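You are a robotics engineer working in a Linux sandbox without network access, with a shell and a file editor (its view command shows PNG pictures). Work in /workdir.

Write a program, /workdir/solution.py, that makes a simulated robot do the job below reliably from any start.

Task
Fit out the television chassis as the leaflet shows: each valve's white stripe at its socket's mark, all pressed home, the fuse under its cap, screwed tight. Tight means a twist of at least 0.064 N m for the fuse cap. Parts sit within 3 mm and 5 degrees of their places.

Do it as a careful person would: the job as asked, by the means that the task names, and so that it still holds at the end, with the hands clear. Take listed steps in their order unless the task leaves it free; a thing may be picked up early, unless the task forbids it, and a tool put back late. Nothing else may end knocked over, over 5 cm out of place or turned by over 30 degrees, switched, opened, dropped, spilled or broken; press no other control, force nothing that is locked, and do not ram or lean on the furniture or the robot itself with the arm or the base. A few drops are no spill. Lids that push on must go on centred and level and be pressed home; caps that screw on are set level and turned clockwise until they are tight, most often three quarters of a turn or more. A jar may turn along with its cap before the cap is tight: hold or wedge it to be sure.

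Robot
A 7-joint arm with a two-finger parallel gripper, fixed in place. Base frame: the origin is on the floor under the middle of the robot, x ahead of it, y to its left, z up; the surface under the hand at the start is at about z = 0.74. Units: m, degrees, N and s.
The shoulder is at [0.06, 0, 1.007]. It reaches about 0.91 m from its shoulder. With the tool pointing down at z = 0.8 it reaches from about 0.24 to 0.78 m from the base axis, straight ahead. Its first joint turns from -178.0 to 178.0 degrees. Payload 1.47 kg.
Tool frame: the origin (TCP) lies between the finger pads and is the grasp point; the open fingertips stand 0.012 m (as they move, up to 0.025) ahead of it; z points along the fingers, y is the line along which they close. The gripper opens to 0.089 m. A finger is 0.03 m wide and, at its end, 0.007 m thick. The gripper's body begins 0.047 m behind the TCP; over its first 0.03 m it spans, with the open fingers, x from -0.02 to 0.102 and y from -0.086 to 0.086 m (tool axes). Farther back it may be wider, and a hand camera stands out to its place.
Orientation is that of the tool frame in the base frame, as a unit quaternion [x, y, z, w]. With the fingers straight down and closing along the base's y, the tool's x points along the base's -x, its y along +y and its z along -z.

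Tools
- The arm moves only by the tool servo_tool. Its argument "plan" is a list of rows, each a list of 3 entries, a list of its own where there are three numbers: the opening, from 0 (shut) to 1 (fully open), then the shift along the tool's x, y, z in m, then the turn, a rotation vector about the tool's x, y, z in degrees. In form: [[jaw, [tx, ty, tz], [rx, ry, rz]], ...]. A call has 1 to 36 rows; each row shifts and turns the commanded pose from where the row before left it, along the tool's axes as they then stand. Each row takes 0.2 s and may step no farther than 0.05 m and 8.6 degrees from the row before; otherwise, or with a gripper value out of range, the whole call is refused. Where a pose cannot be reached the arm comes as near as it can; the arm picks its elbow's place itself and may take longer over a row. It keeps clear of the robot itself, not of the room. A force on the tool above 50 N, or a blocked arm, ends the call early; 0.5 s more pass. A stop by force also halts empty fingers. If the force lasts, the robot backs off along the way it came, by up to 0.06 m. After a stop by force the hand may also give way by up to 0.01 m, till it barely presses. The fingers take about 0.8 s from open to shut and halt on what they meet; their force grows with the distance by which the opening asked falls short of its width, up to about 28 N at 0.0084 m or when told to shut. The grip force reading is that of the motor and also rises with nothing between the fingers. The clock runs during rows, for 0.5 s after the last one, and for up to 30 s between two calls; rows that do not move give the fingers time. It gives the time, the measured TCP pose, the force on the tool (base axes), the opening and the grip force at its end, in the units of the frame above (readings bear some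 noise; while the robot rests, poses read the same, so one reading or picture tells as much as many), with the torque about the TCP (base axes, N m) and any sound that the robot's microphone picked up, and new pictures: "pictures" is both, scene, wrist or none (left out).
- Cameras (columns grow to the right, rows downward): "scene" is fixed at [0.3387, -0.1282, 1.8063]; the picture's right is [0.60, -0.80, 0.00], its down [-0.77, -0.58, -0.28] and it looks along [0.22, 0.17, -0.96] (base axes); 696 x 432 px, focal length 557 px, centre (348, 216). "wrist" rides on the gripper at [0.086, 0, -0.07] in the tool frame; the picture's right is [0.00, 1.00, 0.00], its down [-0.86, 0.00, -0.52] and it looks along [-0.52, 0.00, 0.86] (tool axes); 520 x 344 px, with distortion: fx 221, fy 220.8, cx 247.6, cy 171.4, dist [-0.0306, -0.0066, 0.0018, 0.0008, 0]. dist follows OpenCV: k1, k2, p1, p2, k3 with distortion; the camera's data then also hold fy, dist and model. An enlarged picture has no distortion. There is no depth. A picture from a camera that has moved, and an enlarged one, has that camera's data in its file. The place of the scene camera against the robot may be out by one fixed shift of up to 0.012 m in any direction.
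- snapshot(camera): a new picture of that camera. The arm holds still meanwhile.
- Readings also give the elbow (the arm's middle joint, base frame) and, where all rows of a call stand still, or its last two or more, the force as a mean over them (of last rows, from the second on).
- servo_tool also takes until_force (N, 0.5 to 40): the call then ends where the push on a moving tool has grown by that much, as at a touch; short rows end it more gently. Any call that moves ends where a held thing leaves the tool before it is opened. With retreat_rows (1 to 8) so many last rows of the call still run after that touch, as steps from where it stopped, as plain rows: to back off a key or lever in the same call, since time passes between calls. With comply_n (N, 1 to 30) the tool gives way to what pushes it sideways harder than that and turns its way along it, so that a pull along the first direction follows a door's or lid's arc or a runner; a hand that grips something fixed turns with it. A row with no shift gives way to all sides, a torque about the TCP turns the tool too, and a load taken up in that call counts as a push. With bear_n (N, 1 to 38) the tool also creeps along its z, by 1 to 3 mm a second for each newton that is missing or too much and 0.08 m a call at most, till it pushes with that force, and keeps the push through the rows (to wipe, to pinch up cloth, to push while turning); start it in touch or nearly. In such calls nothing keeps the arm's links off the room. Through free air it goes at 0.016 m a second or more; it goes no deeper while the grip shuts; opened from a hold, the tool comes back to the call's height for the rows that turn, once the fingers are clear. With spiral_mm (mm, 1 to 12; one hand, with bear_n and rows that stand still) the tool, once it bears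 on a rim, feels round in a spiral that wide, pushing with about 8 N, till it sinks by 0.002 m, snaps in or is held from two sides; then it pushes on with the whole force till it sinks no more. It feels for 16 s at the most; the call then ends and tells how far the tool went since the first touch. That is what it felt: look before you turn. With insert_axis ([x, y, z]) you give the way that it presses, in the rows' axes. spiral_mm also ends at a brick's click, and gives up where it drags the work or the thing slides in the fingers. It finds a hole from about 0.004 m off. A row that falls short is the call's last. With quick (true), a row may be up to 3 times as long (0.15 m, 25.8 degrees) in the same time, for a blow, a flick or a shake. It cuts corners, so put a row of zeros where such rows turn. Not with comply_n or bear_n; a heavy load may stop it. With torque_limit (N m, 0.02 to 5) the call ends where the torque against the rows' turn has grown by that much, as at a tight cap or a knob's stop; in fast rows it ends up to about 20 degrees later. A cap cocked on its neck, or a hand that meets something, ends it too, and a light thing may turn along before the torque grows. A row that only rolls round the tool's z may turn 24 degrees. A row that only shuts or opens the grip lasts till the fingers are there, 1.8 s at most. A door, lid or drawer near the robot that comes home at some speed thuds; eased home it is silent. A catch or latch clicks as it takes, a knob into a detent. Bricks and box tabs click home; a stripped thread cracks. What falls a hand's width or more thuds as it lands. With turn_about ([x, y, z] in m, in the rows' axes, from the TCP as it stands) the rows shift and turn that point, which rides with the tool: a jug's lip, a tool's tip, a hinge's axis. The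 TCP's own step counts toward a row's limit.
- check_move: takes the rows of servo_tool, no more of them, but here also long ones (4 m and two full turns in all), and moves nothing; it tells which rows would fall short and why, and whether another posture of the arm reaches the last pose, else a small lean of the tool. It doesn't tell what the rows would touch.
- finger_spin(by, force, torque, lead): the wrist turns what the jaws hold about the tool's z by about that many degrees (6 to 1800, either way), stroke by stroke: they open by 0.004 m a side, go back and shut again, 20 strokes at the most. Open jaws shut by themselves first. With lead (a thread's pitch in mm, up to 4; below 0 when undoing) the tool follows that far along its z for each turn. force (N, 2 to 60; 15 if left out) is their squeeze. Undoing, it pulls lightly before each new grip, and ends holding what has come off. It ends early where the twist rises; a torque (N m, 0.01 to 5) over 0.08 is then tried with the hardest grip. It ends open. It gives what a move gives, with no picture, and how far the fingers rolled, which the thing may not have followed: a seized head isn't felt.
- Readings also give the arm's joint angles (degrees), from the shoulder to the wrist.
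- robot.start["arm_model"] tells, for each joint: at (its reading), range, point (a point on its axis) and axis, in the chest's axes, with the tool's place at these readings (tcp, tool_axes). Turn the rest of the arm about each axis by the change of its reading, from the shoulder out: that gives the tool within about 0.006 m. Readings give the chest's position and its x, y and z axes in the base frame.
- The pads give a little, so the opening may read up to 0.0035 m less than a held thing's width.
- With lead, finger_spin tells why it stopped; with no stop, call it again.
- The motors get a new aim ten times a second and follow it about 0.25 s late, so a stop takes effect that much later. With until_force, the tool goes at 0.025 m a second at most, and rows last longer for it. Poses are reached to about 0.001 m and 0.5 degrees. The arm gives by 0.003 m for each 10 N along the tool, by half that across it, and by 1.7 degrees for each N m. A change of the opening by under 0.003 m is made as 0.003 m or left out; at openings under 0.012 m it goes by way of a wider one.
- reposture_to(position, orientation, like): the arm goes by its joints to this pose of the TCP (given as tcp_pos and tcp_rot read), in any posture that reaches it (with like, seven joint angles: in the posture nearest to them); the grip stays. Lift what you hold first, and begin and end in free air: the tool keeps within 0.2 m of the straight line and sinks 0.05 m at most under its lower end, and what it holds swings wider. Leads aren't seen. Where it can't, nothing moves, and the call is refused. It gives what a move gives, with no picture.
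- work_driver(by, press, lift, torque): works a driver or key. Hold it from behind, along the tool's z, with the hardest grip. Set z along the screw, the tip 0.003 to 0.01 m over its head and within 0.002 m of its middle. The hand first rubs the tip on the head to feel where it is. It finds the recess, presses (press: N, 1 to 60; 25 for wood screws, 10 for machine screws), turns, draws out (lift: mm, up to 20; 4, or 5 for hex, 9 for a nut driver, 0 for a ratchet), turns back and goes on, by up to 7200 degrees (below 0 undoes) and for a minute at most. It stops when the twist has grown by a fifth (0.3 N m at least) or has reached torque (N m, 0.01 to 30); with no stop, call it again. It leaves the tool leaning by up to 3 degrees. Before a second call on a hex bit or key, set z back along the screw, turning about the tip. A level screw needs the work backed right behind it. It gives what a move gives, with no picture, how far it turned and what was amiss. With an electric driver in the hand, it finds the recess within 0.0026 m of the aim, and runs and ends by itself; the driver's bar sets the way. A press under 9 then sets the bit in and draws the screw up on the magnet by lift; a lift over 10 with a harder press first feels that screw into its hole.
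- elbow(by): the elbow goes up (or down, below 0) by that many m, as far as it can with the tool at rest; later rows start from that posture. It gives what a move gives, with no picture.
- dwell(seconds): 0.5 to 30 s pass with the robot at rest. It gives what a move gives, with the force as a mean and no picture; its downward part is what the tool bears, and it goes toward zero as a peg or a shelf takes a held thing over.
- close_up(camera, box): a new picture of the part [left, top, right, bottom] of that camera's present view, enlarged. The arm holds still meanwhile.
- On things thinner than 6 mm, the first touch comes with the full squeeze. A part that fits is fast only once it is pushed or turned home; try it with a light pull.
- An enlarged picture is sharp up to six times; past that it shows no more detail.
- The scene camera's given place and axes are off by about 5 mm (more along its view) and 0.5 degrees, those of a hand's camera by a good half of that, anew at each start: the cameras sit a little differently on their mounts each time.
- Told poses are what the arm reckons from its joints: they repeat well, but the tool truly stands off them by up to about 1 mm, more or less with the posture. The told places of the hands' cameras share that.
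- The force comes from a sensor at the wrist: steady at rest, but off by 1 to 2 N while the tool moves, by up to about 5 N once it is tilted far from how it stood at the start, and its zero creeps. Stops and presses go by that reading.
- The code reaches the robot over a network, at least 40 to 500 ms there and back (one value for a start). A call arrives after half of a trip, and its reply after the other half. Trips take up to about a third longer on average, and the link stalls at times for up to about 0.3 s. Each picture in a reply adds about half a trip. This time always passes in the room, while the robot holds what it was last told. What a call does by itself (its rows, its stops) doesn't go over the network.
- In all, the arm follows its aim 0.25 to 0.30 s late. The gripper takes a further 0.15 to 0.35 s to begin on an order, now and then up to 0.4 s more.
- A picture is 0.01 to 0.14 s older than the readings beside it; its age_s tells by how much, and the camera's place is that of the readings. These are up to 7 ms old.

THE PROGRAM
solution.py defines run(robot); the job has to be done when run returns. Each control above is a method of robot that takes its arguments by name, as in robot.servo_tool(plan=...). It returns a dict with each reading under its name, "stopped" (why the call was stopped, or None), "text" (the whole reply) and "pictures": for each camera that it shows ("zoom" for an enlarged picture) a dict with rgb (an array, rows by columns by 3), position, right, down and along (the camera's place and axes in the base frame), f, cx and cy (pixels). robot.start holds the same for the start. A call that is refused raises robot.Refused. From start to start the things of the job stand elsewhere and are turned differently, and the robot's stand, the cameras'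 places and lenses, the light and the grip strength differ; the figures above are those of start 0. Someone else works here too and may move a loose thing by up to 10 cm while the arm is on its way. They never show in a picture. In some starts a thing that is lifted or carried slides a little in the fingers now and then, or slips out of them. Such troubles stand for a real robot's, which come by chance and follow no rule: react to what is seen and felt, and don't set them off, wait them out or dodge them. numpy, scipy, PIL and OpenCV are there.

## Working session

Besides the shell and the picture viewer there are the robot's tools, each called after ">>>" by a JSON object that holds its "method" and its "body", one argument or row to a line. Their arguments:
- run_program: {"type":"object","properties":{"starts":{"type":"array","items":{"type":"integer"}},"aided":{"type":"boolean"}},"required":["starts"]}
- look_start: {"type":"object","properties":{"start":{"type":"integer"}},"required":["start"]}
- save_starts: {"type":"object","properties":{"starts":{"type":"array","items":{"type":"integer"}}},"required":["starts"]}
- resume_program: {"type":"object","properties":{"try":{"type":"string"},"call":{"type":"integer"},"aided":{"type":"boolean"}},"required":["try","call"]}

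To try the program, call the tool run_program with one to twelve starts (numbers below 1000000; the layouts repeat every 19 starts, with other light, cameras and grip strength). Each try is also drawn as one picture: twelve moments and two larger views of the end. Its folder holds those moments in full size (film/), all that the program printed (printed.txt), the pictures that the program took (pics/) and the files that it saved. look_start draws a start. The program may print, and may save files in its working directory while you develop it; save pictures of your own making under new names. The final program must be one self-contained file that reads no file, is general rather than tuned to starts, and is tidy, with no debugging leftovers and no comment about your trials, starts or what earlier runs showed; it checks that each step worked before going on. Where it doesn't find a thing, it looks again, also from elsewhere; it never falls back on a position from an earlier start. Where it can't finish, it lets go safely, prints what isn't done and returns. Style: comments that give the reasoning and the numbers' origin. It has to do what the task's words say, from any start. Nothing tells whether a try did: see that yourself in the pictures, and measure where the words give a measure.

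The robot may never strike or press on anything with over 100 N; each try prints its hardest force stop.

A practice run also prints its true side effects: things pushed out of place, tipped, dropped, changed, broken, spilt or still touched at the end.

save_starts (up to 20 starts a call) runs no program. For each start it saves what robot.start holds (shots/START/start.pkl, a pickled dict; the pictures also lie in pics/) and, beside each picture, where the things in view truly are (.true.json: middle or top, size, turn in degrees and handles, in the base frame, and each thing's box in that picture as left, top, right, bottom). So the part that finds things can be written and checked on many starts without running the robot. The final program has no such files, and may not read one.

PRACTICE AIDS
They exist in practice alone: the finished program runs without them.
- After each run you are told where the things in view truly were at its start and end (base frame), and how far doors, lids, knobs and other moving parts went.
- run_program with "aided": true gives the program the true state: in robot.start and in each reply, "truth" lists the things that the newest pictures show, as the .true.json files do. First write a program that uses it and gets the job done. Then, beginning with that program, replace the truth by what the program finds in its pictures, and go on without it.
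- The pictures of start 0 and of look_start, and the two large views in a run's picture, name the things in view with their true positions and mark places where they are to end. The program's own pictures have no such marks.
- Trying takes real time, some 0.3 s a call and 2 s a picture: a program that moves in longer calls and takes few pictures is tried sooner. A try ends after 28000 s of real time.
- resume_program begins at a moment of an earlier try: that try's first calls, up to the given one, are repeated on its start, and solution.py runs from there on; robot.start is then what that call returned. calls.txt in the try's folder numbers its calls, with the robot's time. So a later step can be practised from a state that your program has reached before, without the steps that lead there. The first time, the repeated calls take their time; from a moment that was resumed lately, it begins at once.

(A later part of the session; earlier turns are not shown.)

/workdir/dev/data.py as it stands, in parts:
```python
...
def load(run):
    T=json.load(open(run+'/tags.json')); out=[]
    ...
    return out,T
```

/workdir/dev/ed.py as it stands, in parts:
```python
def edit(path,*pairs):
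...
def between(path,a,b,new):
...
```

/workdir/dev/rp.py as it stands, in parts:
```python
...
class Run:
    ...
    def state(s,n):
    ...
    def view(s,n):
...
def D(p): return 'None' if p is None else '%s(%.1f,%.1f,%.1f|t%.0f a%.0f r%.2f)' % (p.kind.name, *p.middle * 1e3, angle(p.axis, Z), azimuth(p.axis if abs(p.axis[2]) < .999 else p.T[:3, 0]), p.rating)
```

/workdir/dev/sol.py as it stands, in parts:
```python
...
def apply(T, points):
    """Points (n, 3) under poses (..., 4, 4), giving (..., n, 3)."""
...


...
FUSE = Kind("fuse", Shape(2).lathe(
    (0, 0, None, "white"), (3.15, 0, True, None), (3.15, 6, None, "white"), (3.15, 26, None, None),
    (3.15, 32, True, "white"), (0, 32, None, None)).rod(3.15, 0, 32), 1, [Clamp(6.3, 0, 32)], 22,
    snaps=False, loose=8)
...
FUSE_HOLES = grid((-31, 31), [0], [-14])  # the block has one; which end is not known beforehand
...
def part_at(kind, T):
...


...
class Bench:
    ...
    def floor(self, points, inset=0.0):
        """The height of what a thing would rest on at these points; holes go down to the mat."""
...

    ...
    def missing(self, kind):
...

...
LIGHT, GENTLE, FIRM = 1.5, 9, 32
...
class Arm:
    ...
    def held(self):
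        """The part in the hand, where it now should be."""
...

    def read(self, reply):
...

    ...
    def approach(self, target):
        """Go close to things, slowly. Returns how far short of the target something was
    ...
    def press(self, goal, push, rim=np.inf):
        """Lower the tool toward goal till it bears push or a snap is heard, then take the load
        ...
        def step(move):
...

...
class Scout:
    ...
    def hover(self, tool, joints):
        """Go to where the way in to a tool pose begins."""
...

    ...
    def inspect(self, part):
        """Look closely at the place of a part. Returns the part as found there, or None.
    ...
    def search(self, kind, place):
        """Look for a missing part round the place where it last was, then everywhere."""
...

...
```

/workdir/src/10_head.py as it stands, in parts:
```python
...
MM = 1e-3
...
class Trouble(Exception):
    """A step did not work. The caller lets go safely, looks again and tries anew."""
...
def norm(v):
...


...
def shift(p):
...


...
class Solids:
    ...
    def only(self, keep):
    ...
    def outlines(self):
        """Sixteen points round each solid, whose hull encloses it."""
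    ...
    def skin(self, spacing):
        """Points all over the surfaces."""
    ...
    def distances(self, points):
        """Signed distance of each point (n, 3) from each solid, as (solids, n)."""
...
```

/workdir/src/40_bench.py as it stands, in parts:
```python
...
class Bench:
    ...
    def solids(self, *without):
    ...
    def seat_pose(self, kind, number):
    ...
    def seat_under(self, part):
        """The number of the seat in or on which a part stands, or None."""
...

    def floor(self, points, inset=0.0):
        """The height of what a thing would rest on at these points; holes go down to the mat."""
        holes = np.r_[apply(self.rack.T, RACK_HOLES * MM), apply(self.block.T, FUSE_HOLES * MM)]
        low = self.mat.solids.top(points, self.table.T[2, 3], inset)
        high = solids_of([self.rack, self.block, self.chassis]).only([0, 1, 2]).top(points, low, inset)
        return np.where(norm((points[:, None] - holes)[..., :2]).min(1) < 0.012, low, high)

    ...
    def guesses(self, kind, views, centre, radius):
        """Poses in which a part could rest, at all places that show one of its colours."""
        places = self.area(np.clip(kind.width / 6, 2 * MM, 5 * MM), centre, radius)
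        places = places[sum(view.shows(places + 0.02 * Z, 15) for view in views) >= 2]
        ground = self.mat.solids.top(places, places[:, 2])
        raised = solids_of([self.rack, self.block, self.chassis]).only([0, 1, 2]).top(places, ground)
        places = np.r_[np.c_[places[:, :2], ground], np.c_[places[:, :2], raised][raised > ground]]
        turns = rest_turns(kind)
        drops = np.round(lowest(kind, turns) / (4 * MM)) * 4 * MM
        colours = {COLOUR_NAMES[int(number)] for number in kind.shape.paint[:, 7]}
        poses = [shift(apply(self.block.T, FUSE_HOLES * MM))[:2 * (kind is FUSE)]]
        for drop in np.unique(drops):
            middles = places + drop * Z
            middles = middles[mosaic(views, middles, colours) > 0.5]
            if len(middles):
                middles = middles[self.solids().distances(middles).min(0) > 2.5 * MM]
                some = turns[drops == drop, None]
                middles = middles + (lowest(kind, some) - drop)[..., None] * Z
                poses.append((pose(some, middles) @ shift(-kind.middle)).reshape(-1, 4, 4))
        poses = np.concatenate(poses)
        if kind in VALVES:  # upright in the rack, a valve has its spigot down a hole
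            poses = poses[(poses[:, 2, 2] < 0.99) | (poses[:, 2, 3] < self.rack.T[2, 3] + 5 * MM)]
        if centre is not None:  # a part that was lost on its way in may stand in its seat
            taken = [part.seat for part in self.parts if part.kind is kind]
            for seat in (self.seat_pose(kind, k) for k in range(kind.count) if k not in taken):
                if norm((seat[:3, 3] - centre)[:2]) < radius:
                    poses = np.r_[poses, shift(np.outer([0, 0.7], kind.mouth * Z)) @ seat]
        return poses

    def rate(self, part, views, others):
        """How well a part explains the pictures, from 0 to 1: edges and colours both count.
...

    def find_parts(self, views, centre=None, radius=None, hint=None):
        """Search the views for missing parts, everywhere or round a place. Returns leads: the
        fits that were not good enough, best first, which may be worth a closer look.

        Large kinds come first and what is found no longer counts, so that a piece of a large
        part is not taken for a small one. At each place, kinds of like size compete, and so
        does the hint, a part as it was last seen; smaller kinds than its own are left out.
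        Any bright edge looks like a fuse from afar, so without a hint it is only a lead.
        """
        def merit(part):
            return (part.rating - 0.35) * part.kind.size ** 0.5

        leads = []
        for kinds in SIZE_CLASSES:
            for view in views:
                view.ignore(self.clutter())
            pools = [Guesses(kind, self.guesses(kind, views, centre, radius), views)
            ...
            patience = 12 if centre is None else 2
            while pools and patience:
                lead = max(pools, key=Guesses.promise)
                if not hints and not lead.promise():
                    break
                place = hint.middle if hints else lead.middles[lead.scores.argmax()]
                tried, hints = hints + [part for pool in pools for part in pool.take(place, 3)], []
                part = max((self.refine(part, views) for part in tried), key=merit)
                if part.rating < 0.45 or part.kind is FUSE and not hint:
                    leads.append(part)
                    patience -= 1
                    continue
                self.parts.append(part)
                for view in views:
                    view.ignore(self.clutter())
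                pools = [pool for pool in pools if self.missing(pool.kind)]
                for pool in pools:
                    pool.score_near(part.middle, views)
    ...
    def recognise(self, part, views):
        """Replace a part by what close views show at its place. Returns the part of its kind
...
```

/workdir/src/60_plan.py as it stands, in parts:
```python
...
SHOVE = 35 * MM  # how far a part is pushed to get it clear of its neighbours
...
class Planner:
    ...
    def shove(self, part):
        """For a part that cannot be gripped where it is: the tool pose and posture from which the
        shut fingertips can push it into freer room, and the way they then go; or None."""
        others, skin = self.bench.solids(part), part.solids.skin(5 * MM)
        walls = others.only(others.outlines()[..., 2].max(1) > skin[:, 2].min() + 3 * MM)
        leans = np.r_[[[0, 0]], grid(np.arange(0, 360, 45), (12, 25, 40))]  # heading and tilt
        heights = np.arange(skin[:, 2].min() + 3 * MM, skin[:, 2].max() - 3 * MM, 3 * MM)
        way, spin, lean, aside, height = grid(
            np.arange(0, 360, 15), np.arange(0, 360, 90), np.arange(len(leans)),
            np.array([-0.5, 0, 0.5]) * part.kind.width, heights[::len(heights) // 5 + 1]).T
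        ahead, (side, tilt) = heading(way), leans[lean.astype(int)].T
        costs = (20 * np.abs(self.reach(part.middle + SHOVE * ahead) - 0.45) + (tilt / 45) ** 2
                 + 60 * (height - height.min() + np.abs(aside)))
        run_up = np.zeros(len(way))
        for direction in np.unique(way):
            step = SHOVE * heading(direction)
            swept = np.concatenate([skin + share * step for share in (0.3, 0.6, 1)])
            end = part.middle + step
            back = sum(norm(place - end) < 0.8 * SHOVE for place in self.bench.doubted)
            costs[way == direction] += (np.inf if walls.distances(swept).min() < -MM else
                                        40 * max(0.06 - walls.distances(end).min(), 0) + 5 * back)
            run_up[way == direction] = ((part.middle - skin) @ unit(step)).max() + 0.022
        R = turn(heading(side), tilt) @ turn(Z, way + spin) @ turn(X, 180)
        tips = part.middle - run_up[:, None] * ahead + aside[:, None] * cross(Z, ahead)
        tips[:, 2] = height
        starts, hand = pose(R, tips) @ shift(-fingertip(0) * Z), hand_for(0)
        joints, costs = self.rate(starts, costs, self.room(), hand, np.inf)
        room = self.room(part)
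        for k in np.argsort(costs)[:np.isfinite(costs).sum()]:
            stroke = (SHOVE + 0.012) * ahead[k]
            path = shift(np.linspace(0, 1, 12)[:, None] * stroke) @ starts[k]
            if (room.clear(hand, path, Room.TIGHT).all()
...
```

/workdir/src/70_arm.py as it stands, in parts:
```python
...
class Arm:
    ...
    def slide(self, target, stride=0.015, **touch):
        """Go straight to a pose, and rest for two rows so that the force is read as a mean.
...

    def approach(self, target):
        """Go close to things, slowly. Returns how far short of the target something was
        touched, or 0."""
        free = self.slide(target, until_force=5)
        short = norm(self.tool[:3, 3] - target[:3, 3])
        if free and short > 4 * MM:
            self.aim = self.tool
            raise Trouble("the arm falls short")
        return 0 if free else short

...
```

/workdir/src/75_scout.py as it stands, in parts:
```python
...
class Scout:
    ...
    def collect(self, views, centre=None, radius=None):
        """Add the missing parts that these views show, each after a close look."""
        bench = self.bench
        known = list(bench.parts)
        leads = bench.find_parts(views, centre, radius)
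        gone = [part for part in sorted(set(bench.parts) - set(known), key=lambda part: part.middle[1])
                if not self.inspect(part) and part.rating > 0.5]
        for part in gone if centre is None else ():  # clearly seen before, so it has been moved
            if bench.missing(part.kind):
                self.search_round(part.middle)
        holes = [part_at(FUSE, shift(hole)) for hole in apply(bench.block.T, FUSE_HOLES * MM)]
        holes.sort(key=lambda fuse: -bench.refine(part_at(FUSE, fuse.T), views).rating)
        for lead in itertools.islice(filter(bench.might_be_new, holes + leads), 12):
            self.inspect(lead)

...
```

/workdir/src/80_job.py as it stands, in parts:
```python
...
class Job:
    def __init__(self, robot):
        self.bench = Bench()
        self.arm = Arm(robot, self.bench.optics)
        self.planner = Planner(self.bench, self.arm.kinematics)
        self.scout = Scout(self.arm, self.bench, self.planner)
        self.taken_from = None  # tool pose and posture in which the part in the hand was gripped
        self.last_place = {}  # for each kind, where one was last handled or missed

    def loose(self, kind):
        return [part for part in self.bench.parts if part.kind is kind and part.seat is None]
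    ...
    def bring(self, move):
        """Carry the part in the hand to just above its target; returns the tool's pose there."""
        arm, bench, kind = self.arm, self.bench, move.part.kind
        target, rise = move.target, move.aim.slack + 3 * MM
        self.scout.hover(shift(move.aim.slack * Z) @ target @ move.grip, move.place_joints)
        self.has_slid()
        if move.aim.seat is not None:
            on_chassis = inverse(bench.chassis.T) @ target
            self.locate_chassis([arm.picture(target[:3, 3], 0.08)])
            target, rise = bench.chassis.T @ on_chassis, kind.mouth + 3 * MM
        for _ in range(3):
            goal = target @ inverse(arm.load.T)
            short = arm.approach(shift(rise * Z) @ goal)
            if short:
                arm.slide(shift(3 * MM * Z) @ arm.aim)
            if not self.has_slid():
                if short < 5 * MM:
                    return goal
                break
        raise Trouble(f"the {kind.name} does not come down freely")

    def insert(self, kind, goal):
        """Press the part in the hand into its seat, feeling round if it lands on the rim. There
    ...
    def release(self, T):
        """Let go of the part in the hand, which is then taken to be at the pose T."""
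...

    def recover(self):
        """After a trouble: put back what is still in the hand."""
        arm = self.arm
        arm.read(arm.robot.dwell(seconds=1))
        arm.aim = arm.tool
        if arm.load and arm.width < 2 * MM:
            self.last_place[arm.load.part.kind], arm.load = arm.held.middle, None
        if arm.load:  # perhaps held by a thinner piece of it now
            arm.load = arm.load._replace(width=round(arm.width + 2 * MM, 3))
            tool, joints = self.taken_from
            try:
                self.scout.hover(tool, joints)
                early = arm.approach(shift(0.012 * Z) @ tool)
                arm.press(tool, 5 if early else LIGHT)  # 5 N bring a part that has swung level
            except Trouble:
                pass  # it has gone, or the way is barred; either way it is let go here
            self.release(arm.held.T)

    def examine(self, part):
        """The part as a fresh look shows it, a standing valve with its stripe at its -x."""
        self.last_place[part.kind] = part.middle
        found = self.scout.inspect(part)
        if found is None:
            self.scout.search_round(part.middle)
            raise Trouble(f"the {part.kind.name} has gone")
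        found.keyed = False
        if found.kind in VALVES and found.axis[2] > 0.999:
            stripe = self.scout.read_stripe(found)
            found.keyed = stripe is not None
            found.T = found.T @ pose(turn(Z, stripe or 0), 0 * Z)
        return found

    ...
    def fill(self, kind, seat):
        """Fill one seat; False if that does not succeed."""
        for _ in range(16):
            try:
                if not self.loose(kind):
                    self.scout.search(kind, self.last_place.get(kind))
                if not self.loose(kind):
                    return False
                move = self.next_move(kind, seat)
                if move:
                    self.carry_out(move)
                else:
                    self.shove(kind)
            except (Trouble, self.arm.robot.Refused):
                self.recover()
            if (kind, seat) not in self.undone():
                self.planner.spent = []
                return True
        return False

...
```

```bash
cd /workdir; cat > /tmp/e1.py <<'EOF'
import sys; sys.path.insert(0,'dev')
from ed import *
# A
between('80_job.py', '    def recover(self):', '    def examine(self, part):', '''    def put_back(self):
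        """Carry the part in the hand, perhaps by a thinner piece now, to where it was taken."""
        arm, (tool, joints) = self.arm, self.taken_from
        arm.load = arm.load._replace(width=round(arm.width + 2 * MM, 3))
        with contextlib.suppress(Trouble):  # then it has gone, or has to be let go on the way
            self.scout.hover(tool, joints)
            early = arm.approach(shift(0.012 * Z) @ tool)
            arm.press(tool, 5 if early else LIGHT)  # 5 N bring a part that has swung level

    def recover(self):
        """After a trouble: get the hand empty, and note the part that it had."""
        arm = self.arm
        arm.read(arm.robot.dwell(seconds=1))
        arm.aim = arm.tool
        if not arm.load:
            return
        self.astray = arm.load.part
        if arm.width > 2 * MM:
            self.put_back()
        if arm.width > 2 * MM:
            self.release(arm.held.T)
        else:
            self.last_place[self.astray.kind], arm.load = arm.held.middle, None

    def attempt(self, step, *arguments):
        """Take a step that may go wrong. If a part has gone astray in the one before, it is
        found first, so that the hand does not run into it."""
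        try:
            part, self.astray = self.astray, None
            if part in self.bench.parts:
                self.scout.inspect(part)
            if part and self.bench.missing(part.kind):
                self.scout.search(part.kind, self.last_place[part.kind])
            step(*arguments)
        except (Trouble, self.arm.robot.Refused):
            self.recover()

''')
EOF
cat dev/ed.py; sed -n 1,60p src/10_head.py; cat dev/trace.py
```

```text
def edit(path,*pairs):
    p='/workdir/src/'+path if '/' not in path else path; s=open(p).read()
    for a,b in zip(pairs[::2],pairs[1::2]):
        assert s.count(a)==1,(path,s.count(a),a[:80]); s=s.replace(a,b)
    open(p,'w').write(s)
def between(path,a,b,new):
    p='/workdir/src/'+path if '/' not in path else path; s=open(p).read(); assert s.count(a)==1,(a,s.count(a)); i=s.index(a); j=s.index(b,i) if b else len(s)
    open(p,'w').write(s[:i]+new+s[j:])
"""Fit out the television chassis in the order of its leaflet.

The program keeps a model of the bench: every fixture and part is a rigid shape with a pose.
Poses come from the wrist camera alone, by fitting the shapes' edges to several pictures.
Grasps and paths are checked against that model. Each part is looked at, picked up, looked at
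in the hand, pressed home by force readings, and looked at again. A part that cannot go
straight to its place is first set down in a better pose.

Lengths are in metres and angles in degrees, except in the shape tables, which are in mm.
"""
import collections
import copy
import functools
import itertools

import cv2
import numpy as np
from scipy.ndimage import binary_dilation
from scipy.spatial.transform import Rotation

MM = 1e-3
X, Y, Z = np.eye(3)


class Trouble(Exception):
    """A step did not work. The caller lets go safely, looks again and tries anew."""


# ---------------------------------------------------------------------------------------------
# Geometry
# ---------------------------------------------------------------------------------------------

def norm(v):
    return np.linalg.norm(v, axis=-1)


def unit(v):
    v = np.asarray(v, float)
    return v / np.maximum(norm(v), 1e-12)[..., None]


def dot(a, b):
    return np.einsum("...i,...i->...", a, b)


def cross(a, b):
    """Like np.cross, but several times faster on small arrays."""
    a, b = np.asarray(a), np.asarray(b)
    return a[..., [1, 2, 0]] * b[..., [2, 0, 1]] - a[..., [2, 0, 1]] * b[..., [1, 2, 0]]


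def rotation(vector):
    """Rotation matrices of rotation vectors (radians)."""
    vector = np.asarray(vector, float)
    return Rotation.from_rotvec(vector.reshape(-1, 3)).as_matrix().reshape(vector.shape + (3,))


def rotation_vector(R):
    return Rotation.from_matrix(R.reshape(-1, 3, 3)).as_rotvec().reshape(R.shape[:-1])



# ---- development trace (not part of the final program)
import time as _time, pickle as _pickle, traceback as _tb
np.set_printoptions(suppress=True, linewidth=200, precision=1)
class _Proxy:
    def __init__(s, robot):
        s._r = robot; s.start = robot.start; s.Refused = robot.Refused; s.calls = 0; s.pics = 0; s.clock = 0; s.truth = {}; s.last = {}; s.newest = []
    def __getattr__(s, name):
        f = getattr(s._r, name)
        def call(**kw):
            s.calls += 1
            try: r = f(**kw)
            except s.Refused as e: _log('   REFUSED', name, e); raise
            s.clock = r.get('clock', s.clock); s.last = r
            if name == 'close_up':
                s.pics += 1; r['pictures']['zoom']['n'] = s.pics; s.newest = r.get('truth') or []
            if name == 'finger_spin': _log('   spin', kw, r['text'][-420:].replace('\n', ' | '))
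            if r.get('heard') or r.get('stopped'): _log('   !', name, r.get('heard'), r.get('stopped'), r.get('wrist_force'))
            return r
        return call
_P = None; _J = None; _F = None; _T0 = _time.time(); _S = []
def _log(*a):
    _F.write('%4d %4d %4d %4d ' % (_time.time() - _T0, _P.clock, _P.calls, _P.pics) + ' '.join(str(x) for x in a) + '\n'); _F.flush()
_NAME = {'tall valve': TALL, 'short valve': SHORT, 'fat valve': FAT, 'screening can': CAN, 'valve top cap': TOP_CAP, 'fuse cap': FUSE_CAP, 'round knob': KNOB, 'cartridge fuse': FUSE, 'voltage selector': SELECTOR}
def _d(p):
    if p is None: return 'None'
    return '%s(%.1f,%.1f,%.1f|t%.0f a%.0f r%.2f)' % (p.kind.name, *p.middle * 1e3, angle(p.axis, Z), azimuth(p.axis if abs(p.axis[2]) < .999 else p.T[:3, 0]), p.rating)
def _t(p):
    if p is None: return ''
    c = [x for x in _P.newest if _NAME.get(x['name']) is p.kind]
    if not c: return 'T-'
    x = min(c, key=lambda x: norm(p.middle - x['centre']))
    return 'T%s t%s y%s' % ((np.array(x['centre']) - p.middle) * 1e3, x['tilt'], x['yaw'])
def _state(tag, **extra):
    b = _J.bench
    _S.append(dict(tag=tag, calls=_P.calls, pics=_P.pics, mount=b.optics.mount.copy(), grey=b.optics.grey.copy(), colours=b.optics.colours.copy(), bare=b.bare,
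        fixtures={k: getattr(b, k).T.copy() for k in ('chassis', 'table', 'mat', 'rack', 'block', 'leaflet') if getattr(b, k)},
        parts=[(p.kind.name, p.T.copy(), p.seat, p.keyed) for p in b.parts], joints=_J.arm.joints, tool=_J.arm.tool, truth=_P.newest, **extra))
    return 's%d' % (len(_S) - 1)
_PICS = {}
def _wrap(cls, name, before=None, after=None):
    f = getattr(cls, name)
    def g(self, *a, **k):
        t = _time.time(); n = before(self, *a, **k) if before else None
        r = f(self, *a, **k)
        if after: after(self, r, n, _time.time() - t, *a, **k)
        return r
    setattr(cls, name, g)
def _m(m):
    if m.cost == np.inf: return 'NONE ' + _d(m.part)
    a = m.part.T @ m.grip; c = m.target @ m.grip; b = _J.bench; G = {id(b.table): 'table', id(b.rack): 'rack', id(b.chassis): 'chassis'}
    return '%s -> %s %s t%.0f %s w%.0f cost %.2f pitch %.0f tilt %.0f/%.0f roll %.0f %s %s' % (_d(m.part), G.get(id(m.aim.ground)), m.aim.seat, angle(m.target[:3, 2], Z), m.target[:3, 3] * 1e3, m.width * 1e3, m.cost, angle(m.grip[:3, 2], -Z), angle(a[:3, 2], -Z), angle(c[:3, 2], -Z), abs(90 - angle(a[:3, 1], Z)), m.pick_joints.astype(int), m.place_joints.astype(int))
_wrap(View, '__init__', after=lambda s, r, n, t, picture, optics, in_front: (setattr(s, 'n', picture.get('n')), _PICS.__setitem__(s.n, (_J.arm.tool, _J.arm.width, _P.newest))))
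_wrap(Bench, 'calibrate', after=lambda s, r, n, t, views: _log('calibrate', len(views), 'sup %.2f' % r, s.chassis.T[:3, 3] * 1e3, '%.2f' % azimuth(s.chassis.T[:3, 0]), s.optics.mount[:3] * 1e3, np.degrees(s.optics.mount[3:]) * 10))
_wrap(Bench, 'find_fixtures', after=lambda s, r, n, t, views: _log('fixtures', r, [(f.middle * 1e3).astype(int).tolist() for f in s.fixtures]))
_wrap(Scout, 'collect', lambda s, views, *a: _log('collect', _state('collect', views=[v.n for v in views], args=a)), lambda s, r, n, t, *a: _log('collected; missing', [k.name for k in KINDS if s.bench.missing(k)]))
_wrap(Bench, 'recognise', lambda s, part, views: (_d(part), _state('recognise', views=[v.n for v in views], part=(part.kind.name, part.T.copy()))), lambda s, r, n, t, part, views: _log(' recognise', n[1], len(views), n[0], '=>', _d(r), _t(r)))
_wrap(Scout, 'read_stripe', after=lambda s, r, n, t, v: _log(' stripe', r if r is None else 'yaw %.1f' % wrap(azimuth(v.T[:3, 0]) + r - 90), _t(v)))
_wrap(Planner, 'next_move', lambda s, part, *a: _state('plan', part=(part.kind.name, part.T.copy())), lambda s, r, n, t, *a: _log('plan', n, _m(r), '%.1fs' % t))
_wrap(Planner, 'shove', after=lambda s, r, n, t, p: _log('shove', _d(p), r and (r[0][:3, 3] * 1e3, angle(r[0][:3, 2], -Z), r[1], r[2] * 1e3)))
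_wrap(Job, 'pick', lambda s, m: (m.part.middle, _state('pick', part=(m.part.kind.name, m.part.T.copy()), grip=m.grip)), lambda s, r, n, t, m: _log(' picked', n[1], 'w %.1f' % (s.arm.width * 1e3), 'corr', (m.part.middle - n[0]) * 1e3))
def _held(s): return s.arm.held
_wrap(Job, 'has_slid', lambda s: _state('slid', part=(s.arm.load[0].kind.name, s.arm.tool @ s.arm.load.T), seems=s.arm.load.seems), lambda s, r, n, t: _log(' slid', n, r, _d(_held(s)), _t(_held(s))))
_wrap(Job, 'locate_chassis', lambda s, v: (s.bench.chassis.T, _state('chassis', views=[x.n for x in v])), lambda s, r, n, t, v: _log(' chassis', n[1], (s.bench.chassis.T - n[0])[:3, 3] * 1e3, s.bench.chassis.T[:3, 3] * 1e3, '%.2f' % azimuth(s.bench.chassis.T[:3, 0])))
_wrap(Job, 'seat_error', lambda s, p, seat: _state('seat', part=(p.kind.name, p.T.copy()), seat=seat), lambda s, r, n, t, p, seat: _log(' seat', n, r and '%.1f %.1f %.1f %.1f' % (r[0] * 1e3, r[1] * 1e3, r[2], r[3]), _d(p), _t(p)))
_PRESS = None
def _slid(s, r, n, t, *a, **k):
    if _PRESS is not None: _PRESS[2].append('%.1f:%.0f' % ((s.tool[2, 3] - _PRESS[0][2, 3]) * 1e3, s.force[2] - _PRESS[1][2])); _PRESS[3].append(norm((s.force - _PRESS[1])[:2]))
def _press0(s, goal, *a):
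    global _PRESS
    _PRESS = (goal, s.force, [], [0])
def _press1(s, r, n, t, goal, *a):
    global _PRESS
    _log(' press', ' '.join(_PRESS[2]), 'lat %.1f' % max(_PRESS[3]), 'off', (s.tool - goal)[:2, 3] * 1e3); _PRESS = None
_wrap(Arm, 'slide', after=_slid); _wrap(Arm, 'press', _press0, _press1)
def _hop(s, r, n, t, joints, *a):
    if np.abs(s.joints - joints).max() > 20 or norm(s.tool[:3, 3] - s.aim[:3, 3]) > .004: _log('   hop off', joints.astype(int), s.joints.astype(int), (s.tool - s.aim)[:3, 3] * 1e3)
_wrap(Arm, 'hop', after=_hop)
_wrap(Arm, 'approach', after=lambda s, r, n, t, T: (norm((s.tool - T)[:3, 3]) > .0012 or np.degrees(norm(rotation_vector(s.tool[:3, :3].T @ T[:3, :3]))) > .8) and _log('   approach off', (s.tool - T)[:3, 3] * 1e3, np.degrees(rotation_vector(s.tool[:3, :3].T @ T[:3, :3]))))
_wrap(Planner, 'viewpoint', after=lambda s, r, n, t, place, wish, *a: r is None and _log('   no viewpoint', place * 1e3, wish))
_init = Trouble.__init__; _TR = []
def _trouble(s, *a):
    global _PRESS
    _init(s, *a); _TR.append(a[0][:40]); _log('TROUBLE', _state('trouble'), *a, _PRESS and ' '.join(_PRESS[2]) or ''); _PRESS = None
Trouble.__init__ = _trouble
def run(robot):
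    global _P, _J, _F
    _F = open('log.txt', 'w'); _P = _Proxy(robot); _J = Job(_P)
    try: _J.run()
    except BaseException: _log(_tb.format_exc()); print(_tb.format_exc()[-900:])
    print('troubles:', '; '.join(_TR)[:400])
    _state('end'); _pickle.dump((_S, _PICS, {k: v for k, v in robot.start.items() if k != 'pictures'}), open('states.pkl', 'wb'))
    import resource; print('mem %d MB' % (resource.getrusage(resource.RUSAGE_SELF).ru_maxrss / 1024), end=' ')
    print('real %d s, clock %d, calls %d, pics %d, undone %d' % (_time.time() - _T0, _P.clock, _P.calls, _P.pics, len(_J.undone())))
```

```bash
cd /workdir; cat > /tmp/e1.py <<'EOF'
import sys; sys.path.insert(0,'dev')
from ed import *
edit('10_head.py', 'import collections\n', 'import collections\nimport contextlib\n')
between('80_job.py', '    def recover(self):', '    def examine(self, part):', '''    def put_back(self):
        """Carry the part in the hand, perhaps by a thinner piece now, to where it was taken."""
        arm, (tool, joints) = self.arm, self.taken_from
        arm.load = arm.load._replace(width=round(arm.width + 2 * MM, 3))
        with contextlib.suppress(Trouble):  # then it has gone, or has to be let go on the way
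            self.scout.hover(tool, joints)
            early = arm.approach(shift(0.012 * Z) @ tool)
            arm.press(tool, 5 if early else LIGHT)  # 5 N bring a part that has swung level

    def recover(self):
        """After a trouble: get the hand empty, and note the part that it had."""
        arm = self.arm
        arm.read(arm.robot.dwell(seconds=1))
        arm.aim = arm.tool
        if not arm.load:
            return
        self.astray.append(arm.load.part)
        if arm.width > 2 * MM:
            self.put_back()
        if arm.width > 2 * MM:
            self.release(arm.held.T)
        else:
            self.last_place[arm.load.part.kind], arm.load = arm.held.middle, None

    def find_astray(self):
        """Parts that were dropped or put back are found at once, lest the hand run into them."""
        while self.astray:
            part = self.astray.pop()
            if part in self.bench.parts:
                self.scout.inspect(part)
            if self.bench.missing(part.kind):
                self.scout.search(part.kind, self.last_place[part.kind])

''')
edit('80_job.py',
'''        self.last_place = {}  # for each kind, where one was last handled or missed
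''','''        self.last_place = {}  # for each kind, where one was last handled or missed
        self.astray = []  # parts that have left the hand in a trouble
''',
'''            try:
                if not self.loose(kind):
                    self.scout.search''','''            try:
                self.find_astray()
                if not self.loose(kind):
                    self.scout.search''',
'''                break
        raise Trouble(f"the {kind.name} does not come down freely")''','''                break
        bench.bare = bench.bare[norm(bench.bare - target[:3, 3]) > 0.08]  # not that spot again
        raise Trouble(f"the {kind.name} does not come down freely")''')
# B
between('70_arm.py', '    def approach(self, target):', '        if free and short', '''    def approach(self, target):
        """Go close to things, slowly. Returns how far short of the target something was
        touched, or 0. A touch far off counts only if it is felt a second time."""
        for _ in range(2):
            free = self.slide(target, until_force=5)
            short = norm(self.tool[:3, 3] - target[:3, 3])
            if free or short < 5 * MM:
                break
''')
# E
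edit('60_plan.py',
'''        walls = others.only(others.outlines()[..., 2].max(1) > skin[:, 2].min() + 3 * MM)
''','''        tops = others.outlines()[..., 2].max(1)
        walls = others.only(tops > skin[:, 2].min() + 3 * MM)
''',
'''            end = part.middle + step
            back = sum(norm(place - end) < 0.8 * SHOVE for place in self.bench.doubted)
            costs[way == direction] += (np.inf if walls.distances(swept).min() < -MM else
                                        40 * max(0.06 - walls.distances(end).min(), 0) + 5 * back)
''','''            end = part.middle + step
            back = sum(norm(place - end) < 0.8 * SHOVE for place in self.bench.doubted)
            end[2] = self.bench.floor(end[None], 5 * MM)[0] + 3 * MM  # it may go over an edge
            gap = others.only(tops > end[2]).distances(end).min()
            costs[way == direction] += (np.inf if walls.distances(swept).min() < -MM else
                                        40 * max(0.06 - gap, 0) + 5 * back)
''')
EOF
python3 /tmp/e1.py; sed -n 100,194p src/10_head.py; grep -n "FUSE" src/20_model.py; cat dev/rp.py
```

```text
def shift(p):
    return pose(np.eye(3), p)


def inverse(T):
    R = np.swapaxes(T[..., :3, :3], -1, -2)
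    return pose(R, -(R @ T[..., :3, 3:])[..., 0])


def apply(T, points):
    """Points (n, 3) under poses (..., 4, 4), giving (..., n, 3)."""
    return np.atleast_2d(points) @ np.swapaxes(T[..., :3, :3], -1, -2) + T[..., None, :3, 3]


def nudge(T, move, spin, about):
    """The pose T turned by the rotation vector spin about a point, then moved."""
    R = rotation(spin)
    return pose(R, about + move - R @ about) @ T


class Solids:
    """A set of boxes and cylinders; each is a pose, three half sizes and a flag for round."""

    def __init__(self, poses, half, round_):
        self.poses = np.reshape(poses, (-1, 4, 4))
        self.half = np.reshape(half, (-1, 3))
        self.round = np.asarray(round_, bool)

    @staticmethod
    def join(sets):
        return Solids(*(np.concatenate(column) for column in
                        zip(*((s.poses, s.half, s.round) for s in sets))))

    def placed(self, T):
        return Solids(T @ self.poses, self.half, self.round)

    def only(self, keep):
        return Solids(self.poses[keep], self.half[keep], self.round[keep])

    def outlines(self):
        """Sixteen points round each solid, whose hull encloses it."""
        octagon = heading(np.arange(22.5, 360, 45)) * 1.08
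        ring = np.where(self.round[:, None, None], octagon, np.sign(octagon))
        return apply(self.poses, np.concatenate([ring - Z, ring + Z], 1) * self.half[:, None])

    def skin(self, spacing):
        """Points all over the surfaces."""
        found = []
        for T, half, round_ in zip(self.poses, self.half, self.round):
            cube = grid(*(np.linspace(-1, 1, int(2 * h / spacing) + 2) for h in half))
            cube = cube[np.abs(cube).max(1) == 1]
            if round_:
                cube[:, :2] = unit(cube[:, :2]) * np.abs(cube[:, :2]).max(1, keepdims=True)
            found.append(apply(T, cube * half))
        return np.concatenate(found)

    def distances(self, points):
        """Signed distance of each point (n, 3) from each solid, as (solids, n)."""
        local = np.abs(apply(inverse(self.poses), points))
        over = local - self.half[:, None]
        over[self.round, :, :2] = (np.hypot(local[self.round, :, 0], local[self.round, :, 1])
                                   - self.half[self.round, :1])[..., None] * [1, 0] - [0, 1]
        outside = np.maximum(over, 0)
        deepest = np.maximum(np.maximum(over[..., 0], over[..., 1]), over[..., 2])
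        return np.sqrt(dot(outside, outside)) + np.minimum(deepest, 0)

    def near(self, points, radius):
        return self.only(self.distances(points).min(1) < radius)

    def hide(self, points, eye, own=False):
        """Which points a solid hides from the eye. Solids are shrunk by 1 mm so that they do
        not hide their own faces. A shape's own solids only enclose it, so one that holds the
        point is looked through."""
        if not len(points) or not len(self.half):
            return np.zeros(len(points), bool)
        half = np.maximum(self.half - MM, 0.2 * MM)[:, None]
        back = inverse(self.poses)
        start = apply(back, points)
        ray = apply(back, eye) - start + 1e-12
        ends = (-half - start) / ray, (half - start) / ray
        enter, leave = np.minimum(*ends).max(-1), np.maximum(*ends).min(-1)
        a, b = dot(ray[..., :2], ray[..., :2]), dot(ray[..., :2], start[..., :2])
        c = dot(start[..., :2], start[..., :2]) - half[..., 0] ** 2
        root = np.sqrt(np.maximum(b * b - a * c, 0))
        enter = np.where(self.round[:, None], np.maximum(enter, (-b - root) / a), enter)
        leave = np.where(self.round[:, None], np.minimum(leave, (-b + root) / a), leave)
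        return ((0 < (enter if own else leave)) & (enter < leave) & (enter < 1)).any(0)

    def top(self, points, floor, inset=0.0):
        """Height of the highest upright solid over each point, or floor where there is none."""
        local = np.abs(apply(inverse(self.poses), points))
        over = (local[..., :2] <= self.half[:, None, :2] - inset).all(-1)
        return np.where(over, (self.poses[:, 2, 3] + self.half[:, 2])[:, None], floor).max(0)

216:FUSE_CAP = Kind("fuse cap", cup("red", 10.9, 22, 0.7, 8.2), 1, [Clamp(22, 0, 21)], 8,
223:FUSE = Kind("fuse", Shape(2).lathe(
231:KINDS = (*VALVES, CAN, TOP_CAP, FUSE_CAP, KNOB, FUSE, SELECTOR)
242:    FUSE: [(-55, 132, 1)],
243:    FUSE_CAP: [(-55, 132, 15.3)],
250:FUSE_HOLES = grid((-31, 31), [0], [-14])  # the block has one; which end is not known beforehand
267:    at = SEATS[FUSE][0][:2]
import sys,time,glob,pickle,json; sys.path.insert(0,'dev')
from sol import *
from tv import draw,sheet,NAME
from PIL import Image
np.set_printoptions(suppress=True,linewidth=170,precision=2)
KN={k.name:k for k in KINDS}
class Run:
    def __init__(s,run):
        s.run=glob.glob('runs/'+run.replace('_','_start') if 'start' not in run else run)[0]
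        s.S,s.PICS,s.start=pickle.load(open(s.run+'/states.pkl','rb')); s.files=sorted(glob.glob(s.run+'/pics/*_zoom.png'),key=lambda f:int(f.split('/')[-1].split('_')[0]))
        s.kin=Kinematics(s.start,pose(Rotation.from_quat(s.start['tcp_rot']).as_matrix(),s.start['tcp_pos']))
    def state(s,n):
        st=s.S[n]; b=Bench(); b.optics.mount=st['mount'].copy(); b.optics.grey=st['grey']; b.optics.colours=st['colours']; b.bare=st['bare']
        for k,sh in dict(chassis=CHASSIS,table=TABLE,mat=MAT,rack=RACK,block=BLOCK,leaflet=LEAFLET).items():
            if k in st['fixtures']: setattr(b,k,Body(sh,st['fixtures'][k].copy()))
        if b.leaflet: b.optics.grounds=dict(chassis=[b.chassis],mat=[b.mat],wood=[b.rack,b.block])
        for name,T,seat,keyed in st['parts']:
            p=part_at(KN[name],T.copy()); p.seat=seat; p.keyed=keyed; b.parts.append(p)
        part=None
        if 'part' in st:
            name,T=st['part']; same=[p for p in b.parts if p.kind.name==name and np.allclose(p.T,T)]
            part=same[0] if same else part_at(KN[name],T.copy())
        s.b=b; s.st=st; s.P=Planner(b,s.kin); return b,part
    def view(s,n):
        f=s.files[n-1]; d=json.load(open(f[:-4]+'.json')); d['rgb']=np.array(Image.open(f).convert('RGB')); tool,w,truth=s.PICS[n]
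        v=View(d,s.b.optics,hand_for(round(w,3)).fingers.placed(tool)); v.n=n; v.tool=tool; v.truth=truth; return v
    def views(s): return [s.view(n) for n in s.st['views']]
def D(p): return 'None' if p is None else '%s(%.1f,%.1f,%.1f|t%.0f a%.0f r%.2f)' % (p.kind.name, *p.middle * 1e3, angle(p.axis, Z), azimuth(p.axis if abs(p.axis[2]) < .999 else p.T[:3, 0]), p.rating)
```

```bash
cd /workdir; for s in 17 18 53; do echo == $s; grep -n "fuse(" runs/024_start$s/log.txt | grep -v "cap" | cut -c1-200 | tail -32; done
```

```text
== 17
333:1998 3438 2177  522  recognise s260 3 fuse(543.8,-77.5,793.9|t180 a175 r0.41) => fuse(548.0,-86.2,798.4|t13 a71 r0.45) T-
335:2004 3453 2187  525  recognise s261 3 fuse(548.0,-86.2,798.4|t13 a71 r0.45) => fuse(547.2,-87.5,796.0|t10 a90 r0.45) T-
336:2016 3453 2187  525 plan s262 NONE fuse(547.2,-87.5,796.0|t10 a90 r0.45) 11.9s
337:2026 3453 2187  525 plan s263 NONE fuse(547.2,-87.5,796.0|t10 a90 r0.45) 9.9s
338:2035 3453 2187  525 plan s264 NONE fuse(547.2,-87.5,796.0|t10 a90 r0.45) 9.2s
339:2047 3453 2187  525 plan s265 NONE fuse(547.2,-87.5,796.0|t10 a90 r0.45) 11.1s
340:2047 3453 2187  525 shove fuse(547.2,-87.5,796.0|t10 a90 r0.45) (array([515. , -81.8, 813.3]), np.float64(39.999999999999986), array([-21.1,  10.7,  -0. , 137.9,  73.3,  37.9, -39.1]), array([ 33.
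341:2068 3516 2208  528  recognise s266 3 fuse(571.9,-112.2,796.0|t10 a90 r0.45) => None 
343:2084 3549 2233  536  recognise s268 3 fuse(625.8,-259.1,763.5|t0 a0 r0.00) => None 
344:2090 3565 2244  539  recognise s269 3 fuse(687.8,-258.9,763.5|t0 a0 r0.00) => None 
345:2095 3578 2254  542  recognise s270 3 fuse(599.3,1.5,784.7|t91 a180 r0.30) => None 
346:2102 3592 2264  545  recognise s271 3 fuse(614.8,-64.2,802.4|t18 a17 r0.24) => None 
350:2119 3625 2289  553  recognise s274 3 fuse(625.8,-259.1,763.5|t0 a0 r0.00) => None 
351:2125 3641 2300  556  recognise s275 3 fuse(687.8,-258.9,763.5|t0 a0 r0.00) => None 
352:2132 3656 2311  559  recognise s276 3 fuse(610.6,-93.2,758.4|t0 a-0 r0.24) => None 
355:2176 3755 2385  583  recognise s278 3 fuse(625.8,-259.1,763.5|t0 a0 r0.00) => None 
356:2182 3771 2396  586  recognise s279 3 fuse(687.8,-258.9,763.5|t0 a0 r0.00) => None 
357:2189 3788 2407  589  recognise s280 3 fuse(543.9,-77.2,793.8|t180 a172 r0.33) => fuse(533.8,-89.6,783.3|t90 a-180 r0.47) T-
358:2195 3802 2416  592  recognise s281 3 fuse(533.8,-89.6,783.3|t90 a-180 r0.47) => fuse(533.5,-91.7,755.7|t19 a177 r0.51) T-
360:2202 3821 2430  595  recognise s282 3 fuse(533.5,-91.7,755.7|t19 a177 r0.51) => None 
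362:2217 3854 2455  603  recognise s284 3 fuse(625.8,-259.1,763.5|t0 a0 r0.00) => None 
363:2223 3871 2466  606  recognise s285 3 fuse(687.8,-258.9,763.5|t0 a0 r0.00) => None 
367:2234 3904 2491  614  recognise s288 3 fuse(625.8,-259.1,763.5|t0 a0 r0.00) => None 
368:2240 3920 2502  617  recognise s289 3 fuse(687.8,-258.9,763.5|t0 a0 r0.00) => None 
369:2245 3932 2512  620  recognise s290 3 fuse(542.6,61.1,800.9|t31 a-60 r0.25) => None 
370:2250 3943 2521  623  recognise s291 3 fuse(601.4,-66.1,785.4|t80 a-7 r0.20) => fuse(599.8,-91.1,752.4|t84 a-0 r0.46) T-
371:2256 3960 2533  626  recognise s292 3 fuse(599.8,-91.1,752.4|t84 a-0 r0.46) => fuse(575.0,-91.5,750.6|t90 a-180 r0.55) T-
373:2262 3973 2544  629  recognise s293 3 fuse(575.0,-91.5,750.6|t90 a-180 r0.55) => fuse(561.4,-91.2,763.7|t17 a178 r0.53) T-
374:2268 3990 2556  632  recognise s294 3 fuse(561.4,-91.2,763.7|t17 a178 r0.53) => None 
376:2280 4019 2580  640  recognise s296 3 fuse(625.8,-259.1,763.5|t0 a0 r0.00) => None 
377:2286 4037 2592  643  recognise s297 3 fuse(687.8,-258.9,763.5|t0 a0 r0.00) => None 
378:2292 4053 2603  646  recognise s298 3 fuse(542.7,61.0,798.3|t25 a-57 r0.24) => None 
== 18
487:3503 5319 3410  835  recognise s388 3 fuse(737.6,-259.4,763.0|t0 a0 r0.00) => None 
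488:3508 5333 3420  838  recognise s389 3 fuse(593.0,-59.5,797.6|t25 a67 r0.25) => None 
489:3512 5343 3429  841  recognise s390 3 fuse(596.1,-84.6,796.6|t26 a103 r0.24) => None 
490:3517 5355 3439  844  recognise s391 3 fuse(639.9,-84.4,800.1|t34 a100 r0.22) => None 
491:3522 5371 3450  847  recognise s392 3 fuse(657.5,86.5,786.2|t77 a-25 r0.22) => None 
492:3527 5381 3459  850  recognise s393 3 fuse(593.2,74.6,799.3|t33 a78 r0.21) => None 
495:3562 5473 3533  874  recognise s395 3 fuse(675.6,-259.4,763.0|t0 a0 r0.00) => None 
496:3568 5491 3545  877  recognise s396 3 fuse(737.6,-259.4,763.0|t0 a0 r0.00) => None 
497:3575 5511 3559  880  recognise s397 3 fuse(683.3,-92.6,754.9|t63 a-2 r0.36) => None 
498:3581 5526 3570  883  recognise s398 3 fuse(613.2,-92.3,748.9|t89 a-0 r0.30) => None 
499:3586 5543 3581  886  recognise s399 3 fuse(669.6,93.3,787.6|t90 a-148 r0.29) => None 
500:3591 5556 3591  889  recognise s400 3 fuse(663.1,-0.7,784.1|t98 a-139 r0.26) => None 
501:3596 5569 3602  892  recognise s401 3 fuse(683.6,105.7,785.0|t96 a125 r0.22) => None 
502:3602 5588 3616  895  recognise s402 3 fuse(664.1,91.9,802.5|t22 a82 r0.22) => None 
503:3607 5598 3625  898  recognise s403 3 fuse(664.9,-58.1,793.7|t60 a48 r0.21) => None 
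504:3612 5613 3636  901  recognise s404 3 fuse(655.0,91.7,792.3|t65 a132 r0.21) => None 
505:3616 5624 3645  904  recognise s405 3 fuse(664.3,94.4,797.0|t69 a-139 r0.20) => None 
508:3652 5714 3718  928  recognise s407 3 fuse(675.6,-259.4,763.0|t0 a0 r0.00) => None 
509:3658 5732 3730  931  recognise s408 3 fuse(737.6,-259.4,763.0|t0 a0 r0.00) => None 
510:3663 5744 3739  934  recognise s409 3 fuse(593.7,-77.4,794.6|t67 a-81 r0.26) => None 
511:3669 5760 3751  937  recognise s410 3 fuse(665.9,-75.0,806.1|t180 a172 r0.25) => None 
512:3674 5772 3760  940  recognise s411 3 fuse(594.7,-79.7,791.8|t49 a103 r0.24) => None 
513:3679 5786 3771  943  recognise s412 3 fuse(663.5,82.1,802.9|t180 a176 r0.24) => None 
514:3684 5799 3781  946  recognise s413 3 fuse(664.9,-64.1,800.2|t0 a-4 r0.23) => None 
515:3690 5813 3793  949  recognise s414 3 fuse(658.1,-79.0,790.5|t121 a-90 r0.23) => fuse(681.6,-95.1,750.1|t90 a-0 r0.48) T[-120.6  305.1   49.9] t0 y-163.0
516:3696 5829 3805  952  recognise s415 3 fuse(681.6,-95.1,750.1|t90 a-0 r0.48) => fuse(680.0,-92.0,768.9|t27 a-179 r0.49) T[-119.   302.    31.1] t0 y-163.0
518:3701 5844 3816  955  recognise s416 3 fuse(680.0,-92.0,768.9|t27 a-179 r0.49) => fuse(684.5,-92.1,771.8|t46 a178 r0.53) T[-123.5  302.1   28.2] t0 y-163.0
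519:3709 5844 3816  955 plan s417 NONE fuse(684.5,-92.1,771.8|t46 a178 r0.53) 8.0s
520:3717 5844 3816  955 plan s418 NONE fuse(684.5,-92.1,771.8|t46 a178 r0.53) 8.1s
521:3725 5844 3816  955 plan s419 NONE fuse(684.5,-92.1,771.8|t46 a178 r0.53) 7.5s
522:3732 5844 3816  955 plan s420 NONE fuse(684.5,-92.1,771.8|t46 a178 r0.53) 7.1s
523:3732 5844 3816  955 shove fuse(684.5,-92.1,771.8|t46 a178 r0.53) None
== 53
545:3559 7144 4176 1007  recognise s400 3 fuse(688.5,-358.7,763.0|t0 a0 r0.00) => None 
546:3565 7162 4187 1010  recognise s401 3 fuse(544.0,-175.0,799.5|t0 a1 r0.41) => fuse(546.3,-185.1,795.0|t22 a114 r0.47) T-
548:3570 7178 4197 1013  recognise s402 3 fuse(546.3,-185.1,795.0|t22 a114 r0.47) => None 
550:3585 7219 4223 1021  recognise s404 3 fuse(626.5,-358.7,763.0|t0 a0 r0.00) => None 
551:3591 7236 4233 1024  recognise s405 3 fuse(688.5,-358.7,763.0|t0 a0 r0.00) => None 
552:3597 7255 4245 1027  recognise s406 3 fuse(615.1,-97.4,799.5|t23 a-134 r0.24) => None 
556:3612 7296 4271 1035  recognise s409 3 fuse(626.5,-358.7,763.0|t0 a0 r0.00) => None 
557:3617 7313 4281 1038  recognise s410 3 fuse(688.5,-358.7,763.0|t0 a0 r0.00) => None 
558:3624 7333 4293 1041  recognise s411 3 fuse(639.0,-190.0,766.6|t180 a178 r0.31) => None 
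559:3630 7349 4303 1044  recognise s412 3 fuse(612.9,-103.5,798.7|t180 a179 r0.25) => None 
562:3673 7466 4379 1068  recognise s414 3 fuse(626.5,-358.7,763.0|t0 a0 r0.00) => None 
563:3679 7482 4389 1071  recognise s415 3 fuse(688.5,-358.7,763.0|t0 a0 r0.00) => None 
564:3686 7501 4400 1074  recognise s416 3 fuse(544.2,-174.9,798.2|t0 a-0 r0.43) => fuse(547.4,-186.8,790.0|t22 a115 r0.47) T-
565:3692 7516 4410 1077  recognise s417 3 fuse(547.4,-186.8,790.0|t22 a115 r0.47) => None 
566:3697 7529 4419 1080  recognise s418 3 fuse(545.7,-106.4,789.9|t62 a-54 r0.22) => None 
569:3742 7647 4494 1104  recognise s420 3 fuse(626.5,-358.7,763.0|t0 a0 r0.00) => None 
570:3748 7664 4504 1107  recognise s421 3 fuse(688.5,-358.7,763.0|t0 a0 r0.00) => None 
571:3754 7679 4514 1110  recognise s422 3 fuse(775.4,-222.6,749.6|t137 a87 r0.61) => None 
572:3759 7695 4524 1113  recognise s423 3 fuse(775.7,-224.4,746.6|t115 a90 r0.51) => None 
573:3765 7711 4534 1116  recognise s424 3 fuse(775.1,-212.5,748.8|t105 a90 r0.49) => None 
574:3770 7727 4544 1119  recognise s425 3 fuse(775.8,-228.7,747.4|t77 a93 r0.45) => None 
575:3776 7743 4554 1122  recognise s426 3 fuse(615.1,-2.9,795.7|t57 a47 r0.28) => None 
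576:3782 7761 4565 1125  recognise s427 3 fuse(774.6,-205.6,752.3|t30 a98 r0.27) => None 
577:3789 7781 4577 1128  recognise s428 3 fuse(554.2,-190.4,756.8|t43 a-4 r0.27) => fuse(554.5,-190.0,768.3|t21 a177 r0.53) T-
578:3795 7797 4588 1131  recognise s429 3 fuse(554.5,-190.0,768.3|t21 a177 r0.53) => None 
579:3799 7810 4597 1134  recognise s430 3 fuse(579.1,-184.7,799.5|t30 a89 r0.23) => None 
580:3805 7827 4608 1137  recognise s431 3 fuse(615.7,-89.6,792.5|t64 a51 r0.22) => None 
581:3811 7845 4620 1140  recognise s432 3 fuse(619.0,-87.9,804.4|t0 a-2 r0.22) => None 
584:3861 7964 4696 1164  recognise s434 3 fuse(626.5,-358.7,763.0|t0 a0 r0.00) => None 
585:3867 7981 4706 1167  recognise s435 3 fuse(688.5,-358.7,763.0|t0 a0 r0.00) => None 
586:3872 7995 4715 1170  recognise s436 3 fuse(599.9,-100.3,788.6|t91 a179 r0.28) => None 
587:3877 8007 4724 1173  recognise s437 3 fuse(600.3,-162.8,787.0|t94 a-7 r0.26) => None 
```

```bash
cd /workdir; cat > /tmp/e2.py <<'EOF'
import sys; sys.path.insert(0,'dev')
from ed import *
edit('40_bench.py',
'''    def floor(self, points, inset=0.0):
''','''    def fuse_holes(self):
        """Poses in which the fuse would stand half hidden: in the block, or in its holder."""
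        return np.r_[shift(apply(self.block.T, FUSE_HOLES * MM)), [self.seat_pose(FUSE, 0)]]

    def floor(self, points, inset=0.0):
''',
'''        poses = [shift(apply(self.block.T, FUSE_HOLES * MM))[:2 * (kind is FUSE)]]
''','''        poses = [self.fuse_holes()[:2 * (kind is FUSE)]]
''',
'''    def find_parts(self, views, centre=None, radius=None, hint=None):
''','''    def plainly_fuse(self, part, views):
        """Any bright edge looks much like a fuse, and rates up to 0.55 as one. A true fuse
        shows as little as that only where it stands in a hole."""
        sunk = norm((self.fuse_holes()[:, :3, 3] - part.middle)[:, :2]).min() < 6 * MM
        return sunk or self.rate(part, views, self.solids()) > 0.57

    def find_parts(self, views, centre=None, radius=None, hint=None):
''',
'''        Any bright edge looks like a fuse from afar, so without a hint it is only a lead.
''','''        The fuse is too small to be sure of from afar, so without a hint it is only a lead.
''',
'''                if part.rating < 0.45 or part.kind is FUSE and not hint:
''','''                sure = part.kind is not FUSE or hint and self.plainly_fuse(part, views)
                if part.rating < 0.45 or not sure:
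''')
edit('75_scout.py',
'''        holes = [part_at(FUSE, shift(hole)) for hole in apply(bench.block.T, FUSE_HOLES * MM)]
''','''        holes = [part_at(FUSE, T) for T in bench.fuse_holes()[:2 if centre is None else 3]]
''')
EOF
python3 /tmp/e2.py; ./build.sh
cat > dev/t60.py <<'EOF'
# fuse in its holder: recognise on the seat pictures; and raw ratings of all true fuses
from rp import *
for run in sorted(glob.glob('runs/02[1-4]_start*')):
    try: R=Run(run.split('/')[1].replace('_start','_'))
    except Exception as e: print(run,e); continue
    out=[]
    for n,st in enumerate(R.S):
        if st['tag']=='seat' and st['part'][0]=='fuse':
            b,part=R.state(n); b.parts.remove(part); nxt=R.S[n+1]
            views=[R.view(k) for k in nxt['views']]
            got=b.recognise(part_at(FUSE,b.seat_pose(FUSE,0)),views)
            out.append('H:'+(D(got)+' seat %s'%b.seat_under(got) if got else 'None')); break
    print(run[5:],*out,flush=True)
EOF
time python3 dev/t60.py
```

```text
021_start0 H:fuse(511.3,210.4,800.1|t0 a-4 r0.59) seat 0
021_start1 H:fuse(510.6,209.5,800.3|t0 a-2 r0.52) seat 0
021_start13 H:fuse(511.3,210.5,800.1|t0 a4 r0.58) seat 0
021_start2 H:fuse(510.8,109.4,800.1|t0 a1 r0.49) seat 0
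021_start3 H:fuse(510.9,210.7,799.8|t0 a3 r0.55) seat 0
022_start4 H:fuse(511.3,210.7,799.7|t0 a-3 r0.56) seat 0
022_start5
022_start6 H:fuse(511.1,211.1,799.8|t0 a1 r0.59) seat 0
022_start7 H:fuse(511.3,209.7,799.6|t0 a-3 r0.60) seat 0
022_start8 H:fuse(512.0,110.2,799.5|t0 a2 r0.57) seat 0
023_start12 H:fuse(512.1,209.6,799.5|t0 a5 r0.58) seat 0
023_start14 H:fuse(562.0,160.4,799.4|t0 a4 r0.59) seat 0
023_start16 H:fuse(511.2,160.9,800.1|t0 a3 r0.59) seat 0
023_start5 H:fuse(510.5,210.3,800.0|t0 a-4 r0.59) seat 0
023_start9 H:fuse(561.6,259.6,799.7|t0 a-1 r0.58) seat 0
024_start17
024_start18
024_start48 H:fuse(511.6,110.4,799.8|t0 a4 r0.53) seat 0
024_start49 H:fuse(512.3,209.6,799.5|t0 a-4 r0.55) seat 0
024_start53
real	0m4.111s
user	0m3.921s
sys	0m0.239s
```

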